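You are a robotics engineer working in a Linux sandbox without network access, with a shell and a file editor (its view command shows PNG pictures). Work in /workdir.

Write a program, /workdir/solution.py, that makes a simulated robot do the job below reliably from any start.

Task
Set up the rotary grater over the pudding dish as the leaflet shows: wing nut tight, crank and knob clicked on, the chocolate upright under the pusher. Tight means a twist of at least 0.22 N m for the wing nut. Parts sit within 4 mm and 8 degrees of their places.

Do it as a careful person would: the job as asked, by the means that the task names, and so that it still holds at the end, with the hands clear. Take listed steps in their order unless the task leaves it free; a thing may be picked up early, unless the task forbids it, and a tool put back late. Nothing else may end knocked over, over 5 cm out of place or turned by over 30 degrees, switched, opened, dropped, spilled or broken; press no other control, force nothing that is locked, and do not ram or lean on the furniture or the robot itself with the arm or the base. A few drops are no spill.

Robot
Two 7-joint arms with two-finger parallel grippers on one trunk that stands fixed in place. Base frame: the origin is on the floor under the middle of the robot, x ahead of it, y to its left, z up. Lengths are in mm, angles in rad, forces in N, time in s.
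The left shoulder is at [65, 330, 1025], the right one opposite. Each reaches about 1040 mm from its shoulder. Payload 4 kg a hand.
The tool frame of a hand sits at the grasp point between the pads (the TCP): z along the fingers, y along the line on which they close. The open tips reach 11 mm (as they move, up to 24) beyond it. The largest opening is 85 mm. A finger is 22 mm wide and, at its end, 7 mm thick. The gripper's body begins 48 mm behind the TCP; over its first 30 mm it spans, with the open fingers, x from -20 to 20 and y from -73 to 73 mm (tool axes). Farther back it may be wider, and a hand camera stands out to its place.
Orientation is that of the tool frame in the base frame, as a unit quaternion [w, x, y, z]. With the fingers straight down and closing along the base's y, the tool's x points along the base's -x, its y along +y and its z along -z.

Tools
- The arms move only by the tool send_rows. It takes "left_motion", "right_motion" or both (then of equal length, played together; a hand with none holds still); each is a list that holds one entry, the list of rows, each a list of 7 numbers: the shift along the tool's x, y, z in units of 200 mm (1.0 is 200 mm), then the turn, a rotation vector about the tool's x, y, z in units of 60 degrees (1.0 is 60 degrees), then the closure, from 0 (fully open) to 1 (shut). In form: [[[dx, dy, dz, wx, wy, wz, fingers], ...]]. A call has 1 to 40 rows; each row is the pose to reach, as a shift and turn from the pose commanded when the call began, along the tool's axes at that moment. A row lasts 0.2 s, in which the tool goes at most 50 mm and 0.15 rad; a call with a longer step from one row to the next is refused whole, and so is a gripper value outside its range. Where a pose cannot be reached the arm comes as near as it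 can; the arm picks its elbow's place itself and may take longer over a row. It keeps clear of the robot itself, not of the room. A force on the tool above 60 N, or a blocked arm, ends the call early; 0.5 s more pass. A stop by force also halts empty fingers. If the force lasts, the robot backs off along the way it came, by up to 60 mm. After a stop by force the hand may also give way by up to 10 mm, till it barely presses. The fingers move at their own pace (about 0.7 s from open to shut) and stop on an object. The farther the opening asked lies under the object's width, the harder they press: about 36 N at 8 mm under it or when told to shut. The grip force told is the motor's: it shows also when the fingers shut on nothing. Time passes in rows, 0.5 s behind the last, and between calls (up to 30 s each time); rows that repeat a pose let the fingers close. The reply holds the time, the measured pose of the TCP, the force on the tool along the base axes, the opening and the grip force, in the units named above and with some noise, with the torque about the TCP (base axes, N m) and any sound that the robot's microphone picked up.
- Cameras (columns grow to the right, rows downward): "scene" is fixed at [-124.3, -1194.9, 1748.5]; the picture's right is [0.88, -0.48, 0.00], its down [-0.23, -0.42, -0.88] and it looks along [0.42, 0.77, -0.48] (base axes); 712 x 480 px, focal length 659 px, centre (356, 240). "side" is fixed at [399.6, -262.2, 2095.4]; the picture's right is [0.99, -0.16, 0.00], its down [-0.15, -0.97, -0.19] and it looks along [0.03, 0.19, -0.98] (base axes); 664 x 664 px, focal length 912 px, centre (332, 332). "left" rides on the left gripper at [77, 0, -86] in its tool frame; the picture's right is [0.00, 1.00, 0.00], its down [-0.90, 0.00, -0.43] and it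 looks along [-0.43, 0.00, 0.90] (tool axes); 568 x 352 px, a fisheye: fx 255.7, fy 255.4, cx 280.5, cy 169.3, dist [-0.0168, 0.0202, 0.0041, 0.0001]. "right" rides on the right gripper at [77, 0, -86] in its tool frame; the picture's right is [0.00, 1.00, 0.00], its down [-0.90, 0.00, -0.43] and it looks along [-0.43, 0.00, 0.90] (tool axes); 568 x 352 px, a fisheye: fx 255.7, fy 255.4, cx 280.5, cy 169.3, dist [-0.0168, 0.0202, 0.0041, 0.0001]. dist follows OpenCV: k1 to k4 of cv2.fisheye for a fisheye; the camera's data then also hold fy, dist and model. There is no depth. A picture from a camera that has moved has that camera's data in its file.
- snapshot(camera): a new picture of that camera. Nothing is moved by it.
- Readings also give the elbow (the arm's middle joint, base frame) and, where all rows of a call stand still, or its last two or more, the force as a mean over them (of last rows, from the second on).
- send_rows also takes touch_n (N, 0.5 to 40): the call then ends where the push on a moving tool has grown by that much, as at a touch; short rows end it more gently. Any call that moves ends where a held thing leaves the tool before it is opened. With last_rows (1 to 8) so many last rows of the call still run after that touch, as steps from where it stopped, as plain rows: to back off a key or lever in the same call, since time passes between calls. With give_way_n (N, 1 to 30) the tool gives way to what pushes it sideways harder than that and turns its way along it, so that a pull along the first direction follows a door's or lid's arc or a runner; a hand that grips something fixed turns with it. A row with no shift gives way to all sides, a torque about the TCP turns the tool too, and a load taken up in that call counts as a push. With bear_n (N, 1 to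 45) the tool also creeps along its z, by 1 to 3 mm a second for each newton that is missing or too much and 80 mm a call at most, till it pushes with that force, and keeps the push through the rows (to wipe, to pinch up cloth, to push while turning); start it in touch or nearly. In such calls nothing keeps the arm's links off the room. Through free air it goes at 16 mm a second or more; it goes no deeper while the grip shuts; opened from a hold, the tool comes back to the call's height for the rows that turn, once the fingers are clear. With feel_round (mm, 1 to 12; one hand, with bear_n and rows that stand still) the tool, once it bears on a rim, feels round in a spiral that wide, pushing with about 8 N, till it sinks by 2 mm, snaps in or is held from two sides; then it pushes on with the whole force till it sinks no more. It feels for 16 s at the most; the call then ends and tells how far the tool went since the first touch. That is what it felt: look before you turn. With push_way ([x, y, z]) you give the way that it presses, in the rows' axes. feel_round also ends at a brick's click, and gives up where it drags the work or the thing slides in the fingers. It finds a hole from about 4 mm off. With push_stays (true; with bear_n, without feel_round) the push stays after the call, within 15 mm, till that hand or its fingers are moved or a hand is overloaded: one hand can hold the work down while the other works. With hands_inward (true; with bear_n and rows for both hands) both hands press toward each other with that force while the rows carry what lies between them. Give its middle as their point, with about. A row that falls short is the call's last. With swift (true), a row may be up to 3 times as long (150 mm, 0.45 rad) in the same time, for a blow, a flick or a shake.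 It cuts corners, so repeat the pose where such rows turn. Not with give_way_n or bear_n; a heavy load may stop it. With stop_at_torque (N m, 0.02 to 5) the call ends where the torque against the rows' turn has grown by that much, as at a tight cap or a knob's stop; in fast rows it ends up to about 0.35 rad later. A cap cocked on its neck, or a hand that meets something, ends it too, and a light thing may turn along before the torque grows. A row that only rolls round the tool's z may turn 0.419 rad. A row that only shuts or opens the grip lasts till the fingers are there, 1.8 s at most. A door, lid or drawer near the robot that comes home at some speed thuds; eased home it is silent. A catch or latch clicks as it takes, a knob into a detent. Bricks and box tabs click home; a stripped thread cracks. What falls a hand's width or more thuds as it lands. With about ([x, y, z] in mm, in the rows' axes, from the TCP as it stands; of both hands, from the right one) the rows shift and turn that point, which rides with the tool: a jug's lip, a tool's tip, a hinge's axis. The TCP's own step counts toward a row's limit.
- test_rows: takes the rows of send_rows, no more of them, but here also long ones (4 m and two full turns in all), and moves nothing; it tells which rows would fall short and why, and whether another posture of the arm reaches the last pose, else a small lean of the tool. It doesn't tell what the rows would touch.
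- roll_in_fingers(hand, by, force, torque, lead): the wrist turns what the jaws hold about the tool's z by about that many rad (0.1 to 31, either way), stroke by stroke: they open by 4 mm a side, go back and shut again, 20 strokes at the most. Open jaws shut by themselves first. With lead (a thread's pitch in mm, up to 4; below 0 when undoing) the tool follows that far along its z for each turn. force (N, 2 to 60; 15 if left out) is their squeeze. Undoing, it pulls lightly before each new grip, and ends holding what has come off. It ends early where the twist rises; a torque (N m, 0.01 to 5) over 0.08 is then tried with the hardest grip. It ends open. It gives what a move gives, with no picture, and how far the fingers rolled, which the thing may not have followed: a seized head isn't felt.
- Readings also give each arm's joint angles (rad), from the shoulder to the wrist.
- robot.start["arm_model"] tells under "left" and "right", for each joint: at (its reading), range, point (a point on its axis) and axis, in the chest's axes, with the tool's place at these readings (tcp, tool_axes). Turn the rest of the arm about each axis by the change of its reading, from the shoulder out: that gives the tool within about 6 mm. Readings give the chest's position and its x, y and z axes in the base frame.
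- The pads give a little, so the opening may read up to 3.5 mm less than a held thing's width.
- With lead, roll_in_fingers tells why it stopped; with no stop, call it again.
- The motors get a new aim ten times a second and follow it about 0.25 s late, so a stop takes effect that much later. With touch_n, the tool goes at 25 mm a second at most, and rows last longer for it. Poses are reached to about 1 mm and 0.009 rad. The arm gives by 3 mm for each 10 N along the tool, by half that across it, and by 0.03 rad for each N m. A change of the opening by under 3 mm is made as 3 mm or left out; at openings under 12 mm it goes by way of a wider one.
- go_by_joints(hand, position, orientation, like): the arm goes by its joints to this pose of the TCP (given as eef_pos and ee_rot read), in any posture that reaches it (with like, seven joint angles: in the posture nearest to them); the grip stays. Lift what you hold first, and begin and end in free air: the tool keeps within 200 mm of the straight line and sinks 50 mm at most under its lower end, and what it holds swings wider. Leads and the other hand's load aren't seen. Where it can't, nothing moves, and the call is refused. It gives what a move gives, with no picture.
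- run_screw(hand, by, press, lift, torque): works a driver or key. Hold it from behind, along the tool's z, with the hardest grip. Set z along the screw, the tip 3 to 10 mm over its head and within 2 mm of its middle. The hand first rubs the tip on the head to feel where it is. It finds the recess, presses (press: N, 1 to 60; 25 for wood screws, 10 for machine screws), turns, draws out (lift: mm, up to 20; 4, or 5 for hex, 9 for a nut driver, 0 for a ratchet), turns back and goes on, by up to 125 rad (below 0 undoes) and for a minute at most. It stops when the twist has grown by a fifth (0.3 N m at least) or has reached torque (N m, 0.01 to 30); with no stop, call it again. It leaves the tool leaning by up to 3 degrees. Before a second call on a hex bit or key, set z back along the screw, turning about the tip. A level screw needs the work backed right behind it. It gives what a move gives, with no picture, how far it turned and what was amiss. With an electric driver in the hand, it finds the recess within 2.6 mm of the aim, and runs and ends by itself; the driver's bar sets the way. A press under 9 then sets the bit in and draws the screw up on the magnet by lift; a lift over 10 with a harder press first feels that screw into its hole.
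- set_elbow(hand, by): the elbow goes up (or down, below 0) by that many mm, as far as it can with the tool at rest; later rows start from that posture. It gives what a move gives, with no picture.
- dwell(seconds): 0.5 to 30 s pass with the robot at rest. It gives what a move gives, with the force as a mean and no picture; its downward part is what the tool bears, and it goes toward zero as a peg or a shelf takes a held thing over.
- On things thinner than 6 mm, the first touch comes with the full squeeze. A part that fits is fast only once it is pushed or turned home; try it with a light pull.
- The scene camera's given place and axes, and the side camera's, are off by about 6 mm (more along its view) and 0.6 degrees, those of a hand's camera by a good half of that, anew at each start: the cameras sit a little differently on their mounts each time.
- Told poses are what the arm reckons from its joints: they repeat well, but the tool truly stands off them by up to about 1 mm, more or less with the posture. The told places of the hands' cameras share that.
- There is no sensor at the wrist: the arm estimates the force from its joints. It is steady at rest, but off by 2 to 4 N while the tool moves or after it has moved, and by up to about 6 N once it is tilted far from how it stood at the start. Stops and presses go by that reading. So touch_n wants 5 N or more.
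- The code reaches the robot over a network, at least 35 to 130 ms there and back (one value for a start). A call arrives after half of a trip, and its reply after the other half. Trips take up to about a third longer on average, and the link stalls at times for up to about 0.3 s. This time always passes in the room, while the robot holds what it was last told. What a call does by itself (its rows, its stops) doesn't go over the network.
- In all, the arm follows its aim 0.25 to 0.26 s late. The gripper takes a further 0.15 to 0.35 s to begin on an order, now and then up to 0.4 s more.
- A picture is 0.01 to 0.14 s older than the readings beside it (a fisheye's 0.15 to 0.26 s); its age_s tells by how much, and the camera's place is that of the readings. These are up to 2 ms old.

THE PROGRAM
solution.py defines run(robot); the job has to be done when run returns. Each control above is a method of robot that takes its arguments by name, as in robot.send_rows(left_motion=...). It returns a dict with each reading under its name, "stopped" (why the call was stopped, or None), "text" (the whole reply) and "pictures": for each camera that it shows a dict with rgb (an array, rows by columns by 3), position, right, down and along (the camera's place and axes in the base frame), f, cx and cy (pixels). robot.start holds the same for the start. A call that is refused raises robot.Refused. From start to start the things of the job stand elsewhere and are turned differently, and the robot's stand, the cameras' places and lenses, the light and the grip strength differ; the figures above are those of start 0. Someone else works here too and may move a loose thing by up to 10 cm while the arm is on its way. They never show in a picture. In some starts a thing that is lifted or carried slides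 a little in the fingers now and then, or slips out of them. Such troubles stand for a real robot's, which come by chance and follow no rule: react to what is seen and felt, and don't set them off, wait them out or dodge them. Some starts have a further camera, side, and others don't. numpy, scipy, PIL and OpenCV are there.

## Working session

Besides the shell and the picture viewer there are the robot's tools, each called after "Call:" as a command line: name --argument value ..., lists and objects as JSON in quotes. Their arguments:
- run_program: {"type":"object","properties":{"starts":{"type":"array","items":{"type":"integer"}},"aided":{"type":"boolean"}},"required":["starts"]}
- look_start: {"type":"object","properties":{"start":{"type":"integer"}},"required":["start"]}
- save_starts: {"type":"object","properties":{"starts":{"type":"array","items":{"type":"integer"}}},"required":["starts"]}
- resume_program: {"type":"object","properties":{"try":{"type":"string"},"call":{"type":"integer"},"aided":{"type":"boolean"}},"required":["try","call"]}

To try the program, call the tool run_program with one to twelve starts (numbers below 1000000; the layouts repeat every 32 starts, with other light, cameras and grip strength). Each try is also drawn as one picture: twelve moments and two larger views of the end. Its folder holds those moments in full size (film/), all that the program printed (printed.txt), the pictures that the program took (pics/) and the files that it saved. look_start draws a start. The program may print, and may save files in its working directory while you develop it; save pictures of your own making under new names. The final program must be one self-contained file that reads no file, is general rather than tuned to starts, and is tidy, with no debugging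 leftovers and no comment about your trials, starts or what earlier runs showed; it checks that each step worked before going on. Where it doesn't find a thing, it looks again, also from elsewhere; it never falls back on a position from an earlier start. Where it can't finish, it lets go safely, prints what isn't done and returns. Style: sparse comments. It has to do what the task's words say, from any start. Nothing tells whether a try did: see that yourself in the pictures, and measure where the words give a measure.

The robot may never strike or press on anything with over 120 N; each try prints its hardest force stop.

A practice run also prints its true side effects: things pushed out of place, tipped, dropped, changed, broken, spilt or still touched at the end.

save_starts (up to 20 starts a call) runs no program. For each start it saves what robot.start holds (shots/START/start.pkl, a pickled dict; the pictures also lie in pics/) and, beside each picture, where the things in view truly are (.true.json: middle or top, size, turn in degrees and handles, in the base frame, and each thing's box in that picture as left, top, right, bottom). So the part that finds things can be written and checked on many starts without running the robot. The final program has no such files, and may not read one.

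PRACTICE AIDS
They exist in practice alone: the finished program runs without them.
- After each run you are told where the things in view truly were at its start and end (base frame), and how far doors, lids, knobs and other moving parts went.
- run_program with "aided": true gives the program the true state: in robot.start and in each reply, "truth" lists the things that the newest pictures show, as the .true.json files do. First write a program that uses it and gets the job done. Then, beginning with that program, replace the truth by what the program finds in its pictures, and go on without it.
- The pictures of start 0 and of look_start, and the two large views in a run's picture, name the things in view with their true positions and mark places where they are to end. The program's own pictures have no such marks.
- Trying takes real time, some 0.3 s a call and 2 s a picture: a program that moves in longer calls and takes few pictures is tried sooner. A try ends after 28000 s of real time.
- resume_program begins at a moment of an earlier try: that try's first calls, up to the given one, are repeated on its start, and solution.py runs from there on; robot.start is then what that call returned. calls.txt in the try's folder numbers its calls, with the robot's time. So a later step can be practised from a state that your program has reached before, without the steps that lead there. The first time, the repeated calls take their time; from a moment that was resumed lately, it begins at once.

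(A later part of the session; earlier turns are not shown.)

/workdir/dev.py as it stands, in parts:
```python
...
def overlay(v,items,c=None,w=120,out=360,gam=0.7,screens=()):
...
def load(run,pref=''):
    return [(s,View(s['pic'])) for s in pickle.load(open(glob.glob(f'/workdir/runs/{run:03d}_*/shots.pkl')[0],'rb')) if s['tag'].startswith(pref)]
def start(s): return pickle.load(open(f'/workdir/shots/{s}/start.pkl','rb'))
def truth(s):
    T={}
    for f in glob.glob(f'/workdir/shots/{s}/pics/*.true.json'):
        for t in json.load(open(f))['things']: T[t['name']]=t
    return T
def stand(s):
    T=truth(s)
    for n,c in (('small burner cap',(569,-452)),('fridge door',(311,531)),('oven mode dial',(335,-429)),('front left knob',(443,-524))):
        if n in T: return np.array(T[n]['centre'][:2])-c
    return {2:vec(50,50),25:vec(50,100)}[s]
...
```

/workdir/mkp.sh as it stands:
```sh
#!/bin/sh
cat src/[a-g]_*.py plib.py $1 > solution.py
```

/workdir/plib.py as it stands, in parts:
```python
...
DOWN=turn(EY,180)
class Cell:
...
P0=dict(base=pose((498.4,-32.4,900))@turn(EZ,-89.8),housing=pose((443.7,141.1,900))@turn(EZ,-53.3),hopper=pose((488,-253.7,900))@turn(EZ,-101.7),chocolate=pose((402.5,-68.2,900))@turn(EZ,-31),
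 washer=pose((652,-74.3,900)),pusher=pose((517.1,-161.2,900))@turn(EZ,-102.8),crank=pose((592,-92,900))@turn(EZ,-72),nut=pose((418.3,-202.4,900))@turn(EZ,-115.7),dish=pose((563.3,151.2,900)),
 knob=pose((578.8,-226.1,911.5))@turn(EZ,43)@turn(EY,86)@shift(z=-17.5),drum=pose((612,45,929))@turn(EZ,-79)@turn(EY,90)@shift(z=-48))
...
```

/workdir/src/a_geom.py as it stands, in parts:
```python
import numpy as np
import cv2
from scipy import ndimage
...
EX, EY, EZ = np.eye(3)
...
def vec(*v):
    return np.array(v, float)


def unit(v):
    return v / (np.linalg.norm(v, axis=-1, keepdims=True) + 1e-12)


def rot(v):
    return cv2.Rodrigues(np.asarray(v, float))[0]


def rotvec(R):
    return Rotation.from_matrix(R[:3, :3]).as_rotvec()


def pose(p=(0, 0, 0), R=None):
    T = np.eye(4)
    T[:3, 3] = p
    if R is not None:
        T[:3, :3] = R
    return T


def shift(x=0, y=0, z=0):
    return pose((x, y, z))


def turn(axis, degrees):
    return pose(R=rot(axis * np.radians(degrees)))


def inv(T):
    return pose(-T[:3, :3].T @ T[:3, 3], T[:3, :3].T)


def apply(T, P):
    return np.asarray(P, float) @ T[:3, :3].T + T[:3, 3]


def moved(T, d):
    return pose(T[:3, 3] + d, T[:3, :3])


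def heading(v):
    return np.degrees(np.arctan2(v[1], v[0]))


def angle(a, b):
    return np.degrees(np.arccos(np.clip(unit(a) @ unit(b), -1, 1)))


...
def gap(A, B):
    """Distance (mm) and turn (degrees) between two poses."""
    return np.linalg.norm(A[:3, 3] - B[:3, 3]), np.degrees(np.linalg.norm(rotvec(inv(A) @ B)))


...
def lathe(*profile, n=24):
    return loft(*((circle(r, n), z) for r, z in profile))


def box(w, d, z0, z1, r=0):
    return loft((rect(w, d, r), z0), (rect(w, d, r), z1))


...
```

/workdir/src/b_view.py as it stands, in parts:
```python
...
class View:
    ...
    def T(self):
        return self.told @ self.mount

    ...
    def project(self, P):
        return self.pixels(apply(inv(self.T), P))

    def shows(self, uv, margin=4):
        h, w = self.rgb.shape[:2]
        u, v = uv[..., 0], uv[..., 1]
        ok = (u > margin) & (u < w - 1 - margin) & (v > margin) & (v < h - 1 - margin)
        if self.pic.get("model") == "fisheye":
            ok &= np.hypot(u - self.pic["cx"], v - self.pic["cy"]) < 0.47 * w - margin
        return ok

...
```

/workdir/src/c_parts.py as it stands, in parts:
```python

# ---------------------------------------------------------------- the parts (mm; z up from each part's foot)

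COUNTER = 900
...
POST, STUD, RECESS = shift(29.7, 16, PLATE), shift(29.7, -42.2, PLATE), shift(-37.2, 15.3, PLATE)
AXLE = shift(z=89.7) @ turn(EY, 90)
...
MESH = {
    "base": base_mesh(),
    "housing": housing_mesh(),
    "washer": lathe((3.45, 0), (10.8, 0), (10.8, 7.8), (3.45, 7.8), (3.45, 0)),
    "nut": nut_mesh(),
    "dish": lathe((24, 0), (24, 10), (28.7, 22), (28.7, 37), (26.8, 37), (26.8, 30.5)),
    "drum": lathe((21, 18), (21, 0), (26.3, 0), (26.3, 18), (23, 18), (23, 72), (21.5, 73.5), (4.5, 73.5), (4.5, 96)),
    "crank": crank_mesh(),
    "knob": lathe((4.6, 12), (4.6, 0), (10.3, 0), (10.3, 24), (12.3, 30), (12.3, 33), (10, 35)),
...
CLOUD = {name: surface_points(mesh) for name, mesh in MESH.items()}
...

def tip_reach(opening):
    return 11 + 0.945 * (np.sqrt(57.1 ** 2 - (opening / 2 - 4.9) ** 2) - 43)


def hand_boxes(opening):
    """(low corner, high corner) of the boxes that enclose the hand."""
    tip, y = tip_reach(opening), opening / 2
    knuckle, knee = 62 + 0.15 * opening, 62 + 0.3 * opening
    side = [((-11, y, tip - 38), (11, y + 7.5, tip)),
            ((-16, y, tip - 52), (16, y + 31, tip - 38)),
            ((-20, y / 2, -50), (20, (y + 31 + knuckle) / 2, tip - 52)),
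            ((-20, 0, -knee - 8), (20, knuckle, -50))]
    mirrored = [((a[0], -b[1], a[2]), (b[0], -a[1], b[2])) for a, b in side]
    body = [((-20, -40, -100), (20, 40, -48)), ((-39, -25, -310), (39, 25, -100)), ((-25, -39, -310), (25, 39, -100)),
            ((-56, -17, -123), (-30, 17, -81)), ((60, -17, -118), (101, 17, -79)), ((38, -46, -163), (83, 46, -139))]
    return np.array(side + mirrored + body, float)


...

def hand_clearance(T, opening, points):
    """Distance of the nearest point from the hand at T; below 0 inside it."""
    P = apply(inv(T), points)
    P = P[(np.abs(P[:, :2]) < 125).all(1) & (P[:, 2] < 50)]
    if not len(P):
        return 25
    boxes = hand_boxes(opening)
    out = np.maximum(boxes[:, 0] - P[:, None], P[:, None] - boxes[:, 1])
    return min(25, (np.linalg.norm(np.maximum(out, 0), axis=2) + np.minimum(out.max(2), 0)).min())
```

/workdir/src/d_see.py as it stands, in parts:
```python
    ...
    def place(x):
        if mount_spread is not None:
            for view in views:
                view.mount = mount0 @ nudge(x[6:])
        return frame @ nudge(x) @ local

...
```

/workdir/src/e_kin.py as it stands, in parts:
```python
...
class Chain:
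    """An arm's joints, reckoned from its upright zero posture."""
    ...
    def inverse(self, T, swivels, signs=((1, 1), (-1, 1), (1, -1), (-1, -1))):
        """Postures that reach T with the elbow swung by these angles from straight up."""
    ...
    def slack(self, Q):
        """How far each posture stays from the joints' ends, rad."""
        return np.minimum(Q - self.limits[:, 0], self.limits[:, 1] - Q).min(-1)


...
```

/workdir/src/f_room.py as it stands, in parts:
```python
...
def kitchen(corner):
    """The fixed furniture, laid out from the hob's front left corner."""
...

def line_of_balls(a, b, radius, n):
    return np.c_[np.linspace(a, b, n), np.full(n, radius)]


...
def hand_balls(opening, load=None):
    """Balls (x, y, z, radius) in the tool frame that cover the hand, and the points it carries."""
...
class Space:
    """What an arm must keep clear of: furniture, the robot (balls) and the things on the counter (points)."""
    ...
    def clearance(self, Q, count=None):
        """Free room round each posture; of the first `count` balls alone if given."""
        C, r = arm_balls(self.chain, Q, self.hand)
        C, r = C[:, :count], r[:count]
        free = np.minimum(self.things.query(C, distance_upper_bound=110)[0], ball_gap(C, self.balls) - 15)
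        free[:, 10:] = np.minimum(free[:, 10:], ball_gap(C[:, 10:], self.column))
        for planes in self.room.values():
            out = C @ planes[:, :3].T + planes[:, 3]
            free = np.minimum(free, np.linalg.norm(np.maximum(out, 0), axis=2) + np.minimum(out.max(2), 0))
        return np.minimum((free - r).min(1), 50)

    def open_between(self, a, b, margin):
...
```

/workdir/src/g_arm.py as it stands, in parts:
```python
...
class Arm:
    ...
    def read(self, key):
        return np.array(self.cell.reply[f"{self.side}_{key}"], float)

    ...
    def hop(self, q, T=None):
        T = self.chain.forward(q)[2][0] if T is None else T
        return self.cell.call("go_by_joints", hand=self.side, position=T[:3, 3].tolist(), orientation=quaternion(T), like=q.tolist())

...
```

```bash
cd /workdir && cat > p9.py <<'E'
def run(robot):
    c=Cell(robot); R,L=c.R,c.L
    a=vec(-2.33,-0.82,-2.48,0.86,-0.12,1.58,1.56); b=vec(-0.99,0.97,-1.38,1.59,-0.29,1.04,1.57)
    print(R.q,L.q,L.T[:3,3],L.read('elbow'),R.read('elbow'))
    for s in (0.667,0.6,0.5,0.667,0.8,1):
        g=a+s*(b-a)
        try: R.hop(g); print('ok',s,g,R.q)
        except robot.Refused as e: print('ref',s,e)
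E
./mkp.sh p9.py
```

```text
(no output)
```

Call:
resume_program --try "020_start0" --call 436 --aided true

```text
start 0: the program ran to its end; ended at 631 s after 6 calls; force stops 1, the hardest at 60 N; side effects: gr crank is still touched; picture: runs/022_start0/film.png
truly, at the start (base frame, mm): grater base middle [499.0, -32.0, 927.0], turned -90.0 degrees; grater housing middle [428.0, 128.0, 965.0], turned -53.0 degrees; thick washer middle [652.0, -74.0, 904.0], turned -180.0 degrees; pudding dish middle [564.0, 151.0, 918.0], turned -103.0 degrees; grater drum middle [612.0, 45.0, 929.0], turned -87.0 degrees; grater hopper middle [489.0, -254.0, 920.0], turned -102.0 degrees; chocolate chunk middle [403.0, -68.0, 915.0], turned -31.0 degrees; grater pusher middle [517.0, -161.0, 928.0], turned -103.0 degrees; wing nut middle [419.0, -202.0, 909.0], turned -116.0 degrees; grater crank middle [600.0, -114.0, 915.0], turned -72.0 degrees; crank knob middle [579.0, -226.0, 912.0], turned -137.0 degrees; drum rest middle [612.0, 48.0, 906.0], turned -79.0 degrees; fridge door middle [311.0, 531.0, 1262.0], turned to 0.0 degrees (shut 0.0, open 112.0)
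truly, at the end (base frame, mm): grater base middle [483.0, -35.0, 927.0], turned -99.0 degrees; grater housing middle [472.0, -66.0, 983.0], turned -99.0 degrees; thick washer middle [436.0, -59.0, 929.0], turned 136.0 degrees; pudding dish middle [564.0, 151.0, 918.0], turned -103.0 degrees; grater drum middle [494.0, -68.0, 1007.0], turned -97.0 degrees; grater hopper middle [489.0, -254.0, 920.0], turned -102.0 degrees; chocolate chunk middle [401.0, -67.0, 915.0], turned -29.0 degrees; grater pusher middle [517.0, -161.0, 928.0], turned -103.0 degrees; wing nut middle [437.0, -58.0, 942.0], turned 143.0 degrees; grater crank middle [518.0, -171.0, 1087.0], turned 74.0 degrees; crank knob middle [579.0, -226.0, 912.0], turned -137.0 degrees; fridge door middle [311.0, 531.0, 1262.0], turned to 0.0 degrees (shut 0.0, open 112.0); drum rest middle [612.0, 48.0, 906.0], turned -79.0 degrees; grater leaflet middle [795.0, -52.0, 1033.0], turned -91.0 degrees; small burner cap middle [569.0, -452.0, 931.0], turned -90.0 degrees; small burner crown middle [569.0, -452.0, 923.0], turned -90.0 degrees
truly, parts that move: fridge door turns from 0 (shut) to 112 (open) degrees: 0 at the start, 0 to 0 on the way, 0 at the end; top left drawer unit drawer slides from 0 (shut) to 470 (open) mm: 0 at the start, 0 to 0 on the way, 0 at the end; front left knob turns from 0 (shut) to 160 (open) degrees: 0 at the start, 0 to 0 on the way, 0 at the end; back left knob turns from 0 (shut) to 160 (open) degrees: 0 at the start, 0 to 0 on the way, 0 at the end; second left drawer unit drawer slides from 0 (shut) to 470 (open) mm: 0 at the start, 0 to 0 on the way, 0 at the end
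[-1.85 -0.25 -1.95  0.98 -0.27  1.52  1.62] [ 0.55 -0.53  0.07  1.87  0.04  1.8   1.09] [ 150.3  299.  1150. ] [-118.8  445.4 1387.9] [  76.  -222.1 1430.8]
ref 0.667 it found no way there; nothing moved
ok 0.6 [-1.53  0.25 -1.82  1.3  -0.22  1.26  1.57] [-1.49  0.28 -1.83  1.3  -0.17  1.25  1.53]
ok 0.5 [-1.66  0.08 -1.93  1.23 -0.2   1.31  1.56] [-1.53  0.1  -1.85  1.22 -0.15  1.31  1.52]
ok 0.667 [-1.44  0.37 -1.75  1.35 -0.23  1.22  1.57] [-1.43  0.38 -1.76  1.35 -0.21  1.22  1.55]
ok 0.8 [-1.26  0.61 -1.6   1.44 -0.26  1.15  1.57] [-1.25  0.61 -1.6   1.44 -0.26  1.15  1.57]
ok 1 [-0.99  0.97 -1.38  1.59 -0.29  1.04  1.57] [-0.99  0.97 -1.38  1.59 -0.29  1.04  1.57]
```

```bash
cd /workdir
cat mont.py; cat > v/t3.py <<'E'
from dev import *
exec(open('plib.py').read())
ims=[]
for run in (5,6,18,20):
  for s,v in load(run):
    D=P0['drum'] if run<10 else P0['base']@POST@AXLE@shift(z=-46.5)
    if s['cam'] not in('left','right'): continue
    p=apply(D,(0,0,88)); C=apply(inv(v.T),p); uv=v.project(p)
    if C[2]>0 and v.shows(uv,20) and np.linalg.norm(C)<230:
        ims.append((np.linalg.norm(C),run,s['tag'],overlay(v,[],c=uv,w=70*200/np.linalg.norm(C),out=300)))
ims.sort(key=lambda t:t[0]); print([(int(a),b,c) for a,b,c,d in ims])
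I=[i[3] for i in ims[:12]]
while len(I)%4: I.append(0*I[0])
cv2.imwrite('v/a.png',np.vstack([np.hstack(I[i:i+4]) for i in range(0,len(I),4)]))
E
./py v/t3.py
```

```text
import sys,cv2,numpy as np
def mont(ims,cols,out=None):
    h=max(i.shape[0] for i in ims); w=max(i.shape[1] for i in ims)
    rows=(len(ims)+cols-1)//cols
    M=np.zeros((rows*h,cols*w,3),np.uint8)
    for k,i in enumerate(ims):
        M[k//cols*h:k//cols*h+i.shape[0],k%cols*w:k%cols*w+i.shape[1]]=i
    if out: cv2.imwrite(out,M)
    return M
if __name__=='__main__':
    out=sys.argv[1]; cols=int(sys.argv[2]); sc=float(sys.argv[3])
    mont([cv2.resize(cv2.imread(f),None,fx=sc,fy=sc,interpolation=cv2.INTER_CUBIC if sc>1 else cv2.INTER_AREA) for f in sys.argv[4:]],cols,out)
[(105, 18, 'din'), (137, 20, 'cpre'), (140, 6, 'drum270'), (148, 5, 'drum260'), (154, 5, 'washer90'), (156, 6, 'drum270'), (156, 6, 'dish270'), (162, 5, 'drum170'), (162, 6, 'drum320'), (166, 5, 'washer10'), (169, 5, 'drum10'), (172, 20, 'clift'), (177, 6, 'base225'), (184, 5, 'washer170'), (185, 6, 'dish320'), (187, 5, 'crank170'), (193, 20, 'after'), (196, 6, 'washer320'), (198, 5, 'crank10'), (203, 5, 'washer260'), (215, 5, 'base90'), (220, 6, 'washer270'), (227, 5, 'crank260')]
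```

View /workdir/v/a.png

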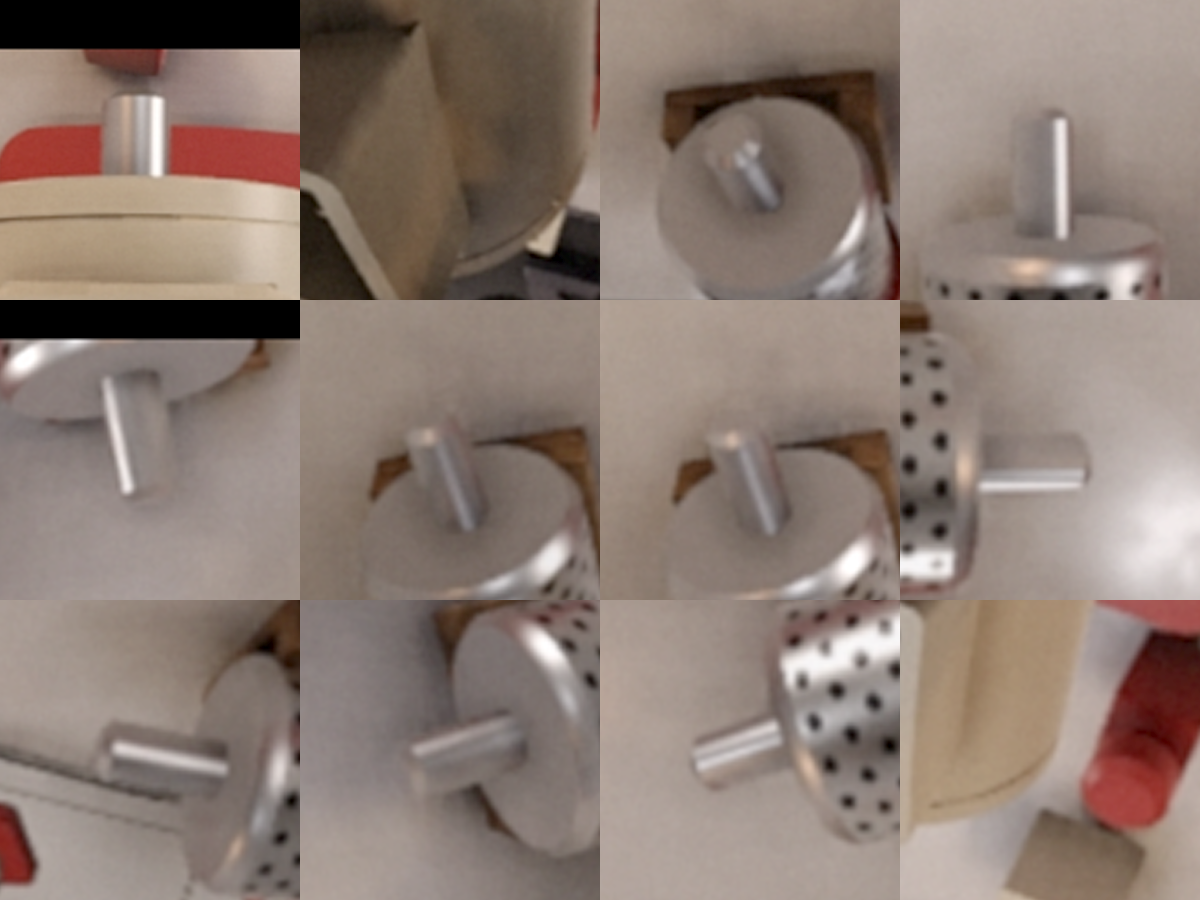

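```bash
cd /workdir && python - <<'E'
s=open('src/c_parts.py').read()
s=s.replace('''    "drum": lathe((21, 18), (21, 0), (26.3, 0), (26.3, 18), (23, 18), (23, 72), (21.5, 73.5), (4.5, 73.5), (4.5, 96)),
''','''    "drum": lathe((4.5, 0), (4.5, 22.5), (21.5, 22.5), (23, 24), (23, 78), (26.3, 78), (26.3, 96), (21, 96), (21, 78)),
    "rest": box(48, 48, 0, 13),
''')
s=s.replace("# ---------------------------------------------------------------- the parts (mm; z up from each part's foot)","# ---------------------------------------------------------------- the parts (mm; each goes into its place along its -z)")
s=s[:s.index("def hand_clearance")]+'''def hand_clearance(T, opening, points):
    """Distance of the nearest point from the hand at T; the fingers may come 3 mm nearer than the rest."""
    P = apply(inv(T), points)
    P = P[(np.abs(P[:, 0] - 22) < 95) & (np.abs(P[:, 1]) < 100) & (P[:, 2] < 40)].astype(np.float32)
    if not len(P):
        return 15
    boxes = hand_boxes(opening).astype(np.float32)
    out = np.maximum(boxes[:, :1] - P, P - boxes[:, 1:])
    free = np.sqrt((np.maximum(out, 0) ** 2).sum(2).min(1))
    return min(15, np.where(free > 0, free + 3 * np.isin(np.arange(len(free)), (0, 4)), -5).min())


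def hand_corners(opening):
    boxes = hand_boxes(opening)
    return np.stack([boxes[:, k, range(3)] for k in np.ndindex(2, 2, 2)], 1)
'''
s=s.replace("def tip_reach(opening):","DOWN = turn(EY, 180)\n\n\ndef tip_reach(opening):")
s=s.replace("def hand_boxes(opening):","@cache\ndef hand_boxes(opening):").replace("def hand_corners(opening):","@cache\ndef hand_corners(opening):")
open('src/c_parts.py','w').write(s)
s=open('src/a_geom.py').read()
s=s.replace("import numpy as np\n","from collections import namedtuple\nfrom functools import cache\n\nimport numpy as np\n",1)
open('src/a_geom.py','w').write(s)
s=open('src/f_room.py').read()
s=s.replace('''def line_of_balls(''','''def room_gap(room, P):
    """Distance of the points P from the furniture."""
    free = np.inf
    for planes in room.values():
        out = P @ planes[:, :3].T + planes[:, 3]
        free = np.minimum(free, np.linalg.norm(np.maximum(out, 0), axis=-1) + np.minimum(out.max(-1), 0))
    return free


def line_of_balls(''')
s=s.replace('''        for planes in self.room.values():
            out = C @ planes[:, :3].T + planes[:, 3]
            free = np.minimum(free, np.linalg.norm(np.maximum(out, 0), axis=2) + np.minimum(out.max(2), 0))
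        return np.minimum((free - r).min(1), 50)
''','''        return np.minimum((np.minimum(free, room_gap(self.room, C)) - r).min(1), 50)

    def hand_room(self, poses):
        """The least free room round the hand and its load at these poses."""
        C = np.array([apply(T, self.hand[:, :3]) for T in poses])
        return (np.minimum(self.things.query(C, distance_upper_bound=110)[0], room_gap(self.room, C)) - self.hand[:, 3]).min()

    def postures(self, T, count=None):
        """The postures that reach T, and how awkward each is."""
        Q = self.chain.inverse(T, np.arange(-130, 131, 10))
        Q = Q[(self.chain.slack(Q) > 0.07) & (Q[:, 3] > 0.3)]
        if not len(Q):
            return Q, np.zeros(0)
        links, free = self.clearance(Q, 12), self.clearance(Q, count)
        ok = (links > 12) & (free > 3)
        Q, links = Q[ok], links[ok]
        tight = np.c_[self.chain.slack(Q) / 0.4, (Q[:, 3] - 0.2) / 0.45, np.abs(Q[:, 5]) / 0.4, links / 50]
        return Q, 15 * (np.maximum(1 - tight, 0) ** 2).sum(1)

    def thread(self, stages):
        """The easiest unbroken run of postures through the stages (postures, awkwardness), and its cost."""
        total, links = stages[0][1], []
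        for (before, _), (Q, cost) in zip(stages, stages[1:]):
            if not len(before) or not len(Q):
                return None, np.inf
            far = cdist(before, Q)
            options = total[:, None] + np.where(far < 1.0, 3 * far ** 2, np.inf)
            links.append(options.argmin(0))
            total = options.min(0) + cost * 3 / len(stages)
        picks = [total.argmin()]
        for link in links[::-1]:
            picks.append(link[picks[-1]])
        return [Q[k] for (Q, _), k in zip(stages, picks[::-1])], total.min()
''')
open('src/f_room.py','w').write(s)
E
cat > src/h_plan.py <<'E'


# ---------------------------------------------------------------- ways to take a part and bring it to its place

def spins(n):
    return [turn(EZ, 360 * k / n) for k in range(n)]


def either_way_up(turns, height):
    return turns + [T @ shift(z=height) @ DOWN for T in turns]


ALIKE = {"housing": spins(1), "washer": either_way_up(spins(24), 7.8), "nut": spins(2), "dish": spins(24),
         "drum": spins(24), "crank": spins(1), "knob": spins(24), "hopper": spins(2),
         "chocolate": either_way_up(spins(4), 30), "pusher": spins(2)}

# heading of the closing line, width, height of the hold, how far the pads may reach under it, cost
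PINCHES = {
    "housing": [(90, 37.2, 122, 9, 0), (0, 42.2, 124, 5, 10), (90, 56, 89.7, 15, 20), (90, 32, 42, 15, 20), (0, 32, 42, 15, 20)],
    "washer": [(0, 21.6, 5.5, 4.2, 0)],
    "nut": [(90, 16, 6, 4.7, 0), (0, 34, 13, 9, 12)],
    "dish": [(0, 57.4, 29, 10, 0)],
    "drum": [(0, 52.6, 90, 11, 0)],
    "crank": [(90, 25, 11, 9.5, 0)] + [(a, 25, 13.5, 5, 5) for a in (0, 30, 60, 120, 150)],
    "knob": [(0, 20.6, 14, 12, 0)],
    "hopper": [(90, 42.3, 29, 12, 0), (0, 47.3, 29, 12, 0)],
    "chocolate": [(0, 22.2, 25, 5, 0)],
    "pusher": [(90, 26.6, 29, 6, 0), (0, 31.2, 29, 6, 0)],
}
PLAY = 12

Plan = namedtuple("Plan", "cost arm name width held pick goal poses postures")


def pinch(across, tilt, width, height, room):
    """The tool's pose in a part's frame; a tilt above 0 brings the hand's camera over the part."""
    down = vec(-np.sin(np.radians(tilt)), 0, np.cos(np.radians(tilt)))
    tip = tip_reach(width)
    middle, corner = vec(0, 0, tip - 9), vec(-11 * np.clip(tilt / 20, -1, 1), 0, tip)
    reach = 11 * abs(down[0]) + 9 * max(down[2], 0)
    spot = middle
    if abs(tilt) < 80 and reach > room:
        spot = middle + (corner - middle) * min(1, (reach - room) / ((corner - middle) @ down))
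    return shift(z=height) @ turn(EZ, across + 90) @ DOWN @ turn(EY, tilt) @ pose(-spot)


def lean(T):
    return angle(T[:3, 2], -EZ)


def awkward(T, free):
    """Cost of a tool pose with so much room round the hand: leaning, with the camera low, and in a tight spot."""
    return 0.06 * lean(T) + 8 * max(0, -T[2, 0]) + 60 / max(free - 3, 0.5) - 5


class Planner:
    def __init__(self, cell, name):
        self.cell, self.name = cell, name
        self.start, self.others = cell.at[name], cell.points(but=name)
        self.walls = {k: v for k, v in cell.room.items() if k != "counter"}

    def room_for(self, poses, opening, points):
        corners = np.array([apply(T, hand_corners(opening)[1:]) for T in poses])
        free = min(room_gap(self.walls, corners).min() - 8, np.delete(corners, 3, 1)[..., 2].min() - COUNTER + 1)
        for T in poses:
            if free > 4:
                free = min(free, hand_clearance(T, opening, points))
        return free

    def picks(self, G, width):
        """(cost, tool pose, part in the tool's frame) for the pinch G on each like side of the part."""
        own = apply(self.start, CLOUD[self.name])
        for S in ALIKE[self.name]:
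            T = self.start @ S @ G
            if lean(T) > 72 or abs(T[2, 1]) > 0.13:
                continue
            back = max(0, COUNTER + 1.2 - apply(T, hand_corners(width)[[0, 4]])[..., 2].min()) / -T[2, 2]
            T = T @ shift(z=-back)
            rise = [moved(T, h * EZ) for h in (0, 20, 45, 75)]
            free = self.room_for(rise, width + PLAY, self.others) if back < 7 else 0
            if free > 4 and min(hand_clearance(A, width + PLAY, own) for A in rise[:2]) > 3:
                yield awkward(T, free) + back, T, inv(G @ shift(z=-round(back, 1)))

    def places(self, held, width, goals, lead):
        for goal, cost in goals:
            T = goal @ inv(held)
            if lean(T) < 88:
                way_in = [moved(T, d * self.cell.way_out(self.name, goal)) for d in (0, lead / 2, lead)]
                free = self.room_for(way_in + [T @ shift(z=-30)], width + PLAY - 3, self.others)
                if free > 4:
                    yield awkward(T, free) + cost, goal

    def options(self, goals, lead):
        found = []
        for across, width, height, room, cost in PINCHES[self.name]:
            for flip in (0, 180) if len(ALIKE[self.name]) == 1 else (0,):
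                for tilt in range(-170, 171, 10):
                    places = {}
                    for pick_cost, T, held in self.picks(pinch(across + flip, tilt, width, height, room), width):
                        key = tuple(held[:3, 3].round())
                        if key not in places:
                            places[key] = list(self.places(held, width, goals, lead))
                        found += [(cost + pick_cost + c + 0.02 * gap(T, goal @ inv(held))[1], width, T, held, goal)
                                  for c, goal in places[key]]
        return sorted(found, key=lambda option: option[0])

    def carry(self, space, pick, held, goal, lead, long_way):
        """Tool poses that lift the part, take it across as low as it can go and bring it before its place."""
        hover = moved(goal @ inv(held), lead * self.cell.way_out(self.name, goal))
        spin = rotvec(hover @ inv(pick))
        if long_way:
            spin = spin - 2 * np.pi * unit(spin)
        a, b = (pick @ held)[:3, 3], (hover @ held)[:3, 3]
        n = int(max(np.linalg.norm(b - a) / 70, np.linalg.norm(spin) / 0.45)) + 1
        for lift in (45, 70, 100, 135, 170, 220):
            first, last = a + lift * EZ, b + max(0, a[2] + lift - b[2]) * EZ
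            across = [pose(first + s * (last - first), rot(s * spin) @ (pick @ held)[:3, :3]) @ inv(held)
                      for s in np.linspace(0, 1, 3 * n + 1)]
            if space.hand_room(across) > 7:
                return across[::3] + [hover]
        return None

    def best(self, goals, lead, also=None):
        """The easiest plan that brings the part to one of the goals (pose, cost), or None."""
        best, tries, known = None, 0, {}

        def stage(arm, T):
            key = arm.side, T.round(1).tobytes()
            if key not in known:
                known[key] = bare[arm].postures(T, 14)
            return known[key]

        bare = {arm: self.cell.space(arm, but=self.name, alone=True) for arm in self.cell.arms}
        for cost, width, pick, held, goal in self.options(goals, lead):
            if tries > 150 or best and (cost > best.cost or tries > 12):
                break
            for arm in self.cell.arms:
                ends = stage(arm, pick), stage(arm, goal @ inv(held))
                if not all(len(Q) for Q, _ in ends) or best and cost + sum(c.min() for _, c in ends) > best.cost:
                    continue
                tries += 1
                space = self.cell.space(arm, but=self.name, alone=True, hand=hand_balls(width, apply(held, CLOUD[self.name])))
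                for long_way in (False, True) if gap(pick, goal @ inv(held))[1] > 100 else (False,):
                    poses = self.carry(space, pick, held, goal, lead, long_way)
                    if poses is None:
                        continue
                    stages = [space.postures(T) for T in poses[:-1]] + [stage(arm, poses[-1])]
                    postures, effort = space.thread([ends[0], *stages, ends[1]])
                    plan = Plan(cost + effort, arm, self.name, width, held, pick, goal, poses, postures)
                    if plan.cost < (best.cost if best else np.inf) and (also is None or also(plan)):
                        best = plan
        return best
E
cat > simw.py <<'E'
# offline world from truth (dev)
from dev import *
import time
NAMES={'grater base':'base','grater housing':'housing','thick washer':'washer','pudding dish':'dish','grater drum':'drum','grater hopper':'hopper','chocolate chunk':'chocolate','grater pusher':'pusher','wing nut':'nut','grater crank':'crank','crank knob':'knob','drum rest':'rest'}
def true_poses(T):
    at={}
    for k,t in T.items():
        if k not in NAMES: continue
        n=NAMES[k]; c=vec(*t['centre']); yaw=t['yaw']
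        P=MESH[n].tris.reshape(-1,3); mid=(P.min(0)+P.max(0))/2
        if n=='drum':
            yaw=T['drum rest']['yaw'] if 'drum rest' in T else yaw+8
            A=turn(EZ,yaw+180)@turn(EY,90)
        elif n=='knob' and t['tilt']>45: A=turn(EZ,yaw+180)@turn(EY,86)
        else: A=turn(EZ,yaw)
        at[n]=pose(c)@A@pose(-mid)
        if n not in('drum','knob'): at[n][2,3]=900
    if 'rest' not in at and 'drum' in at: at['rest']=pose((*apply(at['drum'],(0,0,51))[:2],900))@turn(EZ,heading(at['drum'][:3,2]))
    return at
class FArm:
    def __init__(s,st,side): s.side=side; s.chain=Chain(st['arm_model'][side],vec(*st['chest position']))
class FCell:
    def __init__(s,k):
        st=start(k); s.arms=[FArm(st,'right'),FArm(st,'left')]; s.at=true_poses(truth(k)); s.room=kitchen(vec(396,-312)+stand(k))
    def points(s,but=None): return np.concatenate([apply(T,CLOUD[n]) for n,T in s.at.items() if n!=but])
    def way_out(s,name,goal): return goal[:3,2]
    def space(s,arm,but=None,alone=False,hand=None):
        return Space(arm.chain,hand_balls(50) if hand is None else hand,s.room,np.zeros((0,4)),s.points(but))
def seats(B):
    H=B@POST; K=H@AXLE@shift(z=34)
    return dict(housing=H,washer=B@STUD@shift(z=6.6),nut=B@STUD@shift(z=19),dish=B@RECESS@shift(z=-3),drum=H@AXLE@shift(z=49.5)@DOWN,crank=K,knob=K@shift(52,0,7.5),hopper=H@shift(z=118),chocolate=H@shift(z=140),pusher=H@shift(z=142.7))
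LEAD=dict(housing=50,washer=32,nut=22,dish=25,drum=90,crank=30,knob=36,hopper=25,chocolate=30,pusher=30)
if __name__=='__main__':
  for k in map(int,sys.argv[1:]):
    c=FCell(k); print('==',k,stand(k),round(heading(c.at['base'][:3,0])))
    for n,G in seats(c.at['base']).items():
        t=time.time(); S=spins(24) if n in('nut','washer') else [A for A in ALIKE[n] if A[2,2]>0]
        p=Planner(c,n).best([(G@A,0) for A in S],LEAD[n])
        if p is None: print('  ',n,'NONE',round(time.time()-t,1))
        else:
            E=p.goal@inv(p.held)
            print(f'   {n:10s}{p.arm.side:6s}cost {p.cost:5.1f} w {p.width} pick lean {lean(p.pick):.0f} camz {p.pick[2,0]:.1f} place lean {lean(E):.0f} camz {E[2,0]:.1f} n {len(p.poses)} lift {p.poses[0][2,3]-p.pick[2,3]:.0f} t {time.time()-t:.1f}')
        c.at[n]=G
E
./py simw.py 0 23
```

```text
== 0 [0. 0.] -90
   housing   right cost   6.7 w 37.2 pick lean 30 camz 0.5 place lean 30 camz 0.5 n 6 lift 100 t 1.7
   washer    right cost  20.5 w 21.6 pick lean 30 camz 0.5 place lean 30 camz 0.5 n 5 lift 170 t 2.5
   nut       right cost   9.6 w 16 pick lean 20 camz 0.3 place lean 20 camz 0.3 n 5 lift 70 t 3.7
   dish      right cost  20.3 w 57.4 pick lean 30 camz 0.5 place lean 30 camz 0.5 n 8 lift 170 t 7.8
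   drum      left  cost  20.4 w 52.6 pick lean 0 camz -0.0 place lean 30 camz 0.0 n 4 lift 45 t 1.4
   crank NONE 0.7
   knob NONE 1.1
   hopper    right cost   2.0 w 47.3 pick lean 0 camz -0.0 place lean 0 camz -0.0 n 6 lift 170 t 1.1
   chocolate right cost  22.7 w 22.2 pick lean 10 camz 0.2 place lean 10 camz 0.2 n 6 lift 220 t 1.9
   pusher    right cost  14.5 w 26.6 pick lean 60 camz 0.9 place lean 60 camz 0.9 n 6 lift 220 t 0.5
== 23 [ 0. 50.] 96
   housing   left  cost   7.4 w 37.2 pick lean 10 camz 0.2 place lean 10 camz 0.2 n 7 lift 100 t 4.2
   washer NONE 22.9
   nut       left  cost  30.5 w 34 pick lean 20 camz 0.3 place lean 20 camz 0.3 n 8 lift 70 t 2.7
   dish      right cost   6.4 w 57.4 pick lean 30 camz 0.5 place lean 30 camz 0.5 n 6 lift 170 t 4.1
   drum NONE 9.7
   crank NONE 0.4
   knob      right cost  48.9 w 20.6 pick lean 26 camz 0.4 place lean 77 camz 0.1 n 7 lift 220 t 0.7
   hopper    right cost   7.6 w 42.3 pick lean 30 camz 0.5 place lean 30 camz 0.5 n 6 lift 220 t 2.4
   chocolate right cost  23.5 w 22.2 pick lean 10 camz 0.2 place lean 10 camz 0.2 n 6 lift 220 t 1.1
   pusher    right cost   8.4 w 31.2 pick lean 20 camz 0.3 place lean 20 camz 0.3 n 8 lift 220 t 1.2
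```

```bash
cd /workdir && cat > v/t4.py <<'E'
from simw import *
c=FCell(0); S=seats(c.at['base'])
for n in list(S)[:5]: c.at[n]=S[n]
for n in ('crank','knob'):
  P=Planner(c,n)
  for across,width,height,room,cost in PINCHES[n][:1]:
    for flip in (0,180):
        for tilt in range(-110,111,10):
            pk=list(P.picks(pinch(across+flip,tilt,width,height,room),width))
            if pk:
                held=pk[0][2]; T=S[n]@inv(held)
                print(n,flip,tilt,len(pk),round(pk[0][0],1),round(lean(T)),P.room_for([T],width+9,P.others),[round(x[0],1) for x in P.places(held,width,[(S[n]@A,0) for A in ALIKE[n]],30)])
  c.at[n]=S[n]
E
./py v/t4.py
```

```text
crank 0 -40 1 21.1 130 -129.13715286086074 []
crank 0 -30 1 24.8 120 -86.06267086943956 []
crank 0 -20 1 21.7 110 -67.12283972849679 []
crank 180 20 1 18.9 110 -67.12283972849679 []
crank 180 30 1 20.8 120 -86.06267086943956 []
crank 180 40 1 16.0 130 -129.13715286086062 []
crank 180 50 1 14.8 140 -165.15552949332596 []
crank 180 60 1 14.3 150 -192.86385246790223 []
knob 0 -110 1 12.9 90 -9.740000000000009 []
knob 0 -100 1 3.6 90 -9.740000000000009 []
knob 0 -90 1 0.8 90 -9.740000000000009 []
knob 0 -80 1 0.4 90 -9.740000000000009 []
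knob 0 -70 1 1.5 90 -9.740000000000009 []
knob 0 -60 1 3.7 90 -9.740000000000009 [np.float64(28.1)]
knob 0 -50 1 5.9 90 -9.740000000000009 [np.float64(28.7)]
knob 0 -40 1 8.3 90 -9.740000000000009 [np.float64(33.7)]
knob 0 50 1 10.6 90 -21.689009743510667 [np.float64(33.6)]
knob 0 60 1 7.2 90 -40.95738114130012 [np.float64(32.0)]
knob 0 70 1 3.7 90 -96.64318192748635 []
knob 0 80 1 1.2 90 -114.64287072218414 []
knob 0 90 1 0.2 90 -115.13350946509351 []
knob 0 100 1 1.7 90 -115.37064199920869 []
knob 0 110 1 4.2 90 -107.83131377540403 []
knob 180 -110 1 12.9 90 -107.83131377540403 []
knob 180 -100 1 3.6 90 -115.37064199920869 []
knob 180 -90 1 0.8 90 -115.13350946509351 []
knob 180 -80 1 0.4 90 -114.64287072218414 []
knob 180 -70 1 1.5 90 -96.64318192748647 []
knob 180 -60 1 3.7 90 -40.9573811413002 [np.float64(28.1)]
knob 180 -50 1 5.9 90 -21.689009743510553 [np.float64(28.7)]
knob 180 -40 1 8.3 90 -49.299999999958686 [np.float64(33.7)]
knob 180 50 1 10.6 90 -9.739999999999895 [np.float64(33.6)]
knob 180 60 1 7.2 90 -9.739999999999895 [np.float64(32.0)]
knob 180 70 1 3.7 90 -9.739999999999895 []
knob 180 80 1 1.2 90 -9.739999999999895 []
knob 180 90 1 0.2 90 -9.739999999999895 []
knob 180 100 1 1.7 90 -9.739999999999895 []
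knob 180 110 1 4.2 90 -9.739999999999895 []
```

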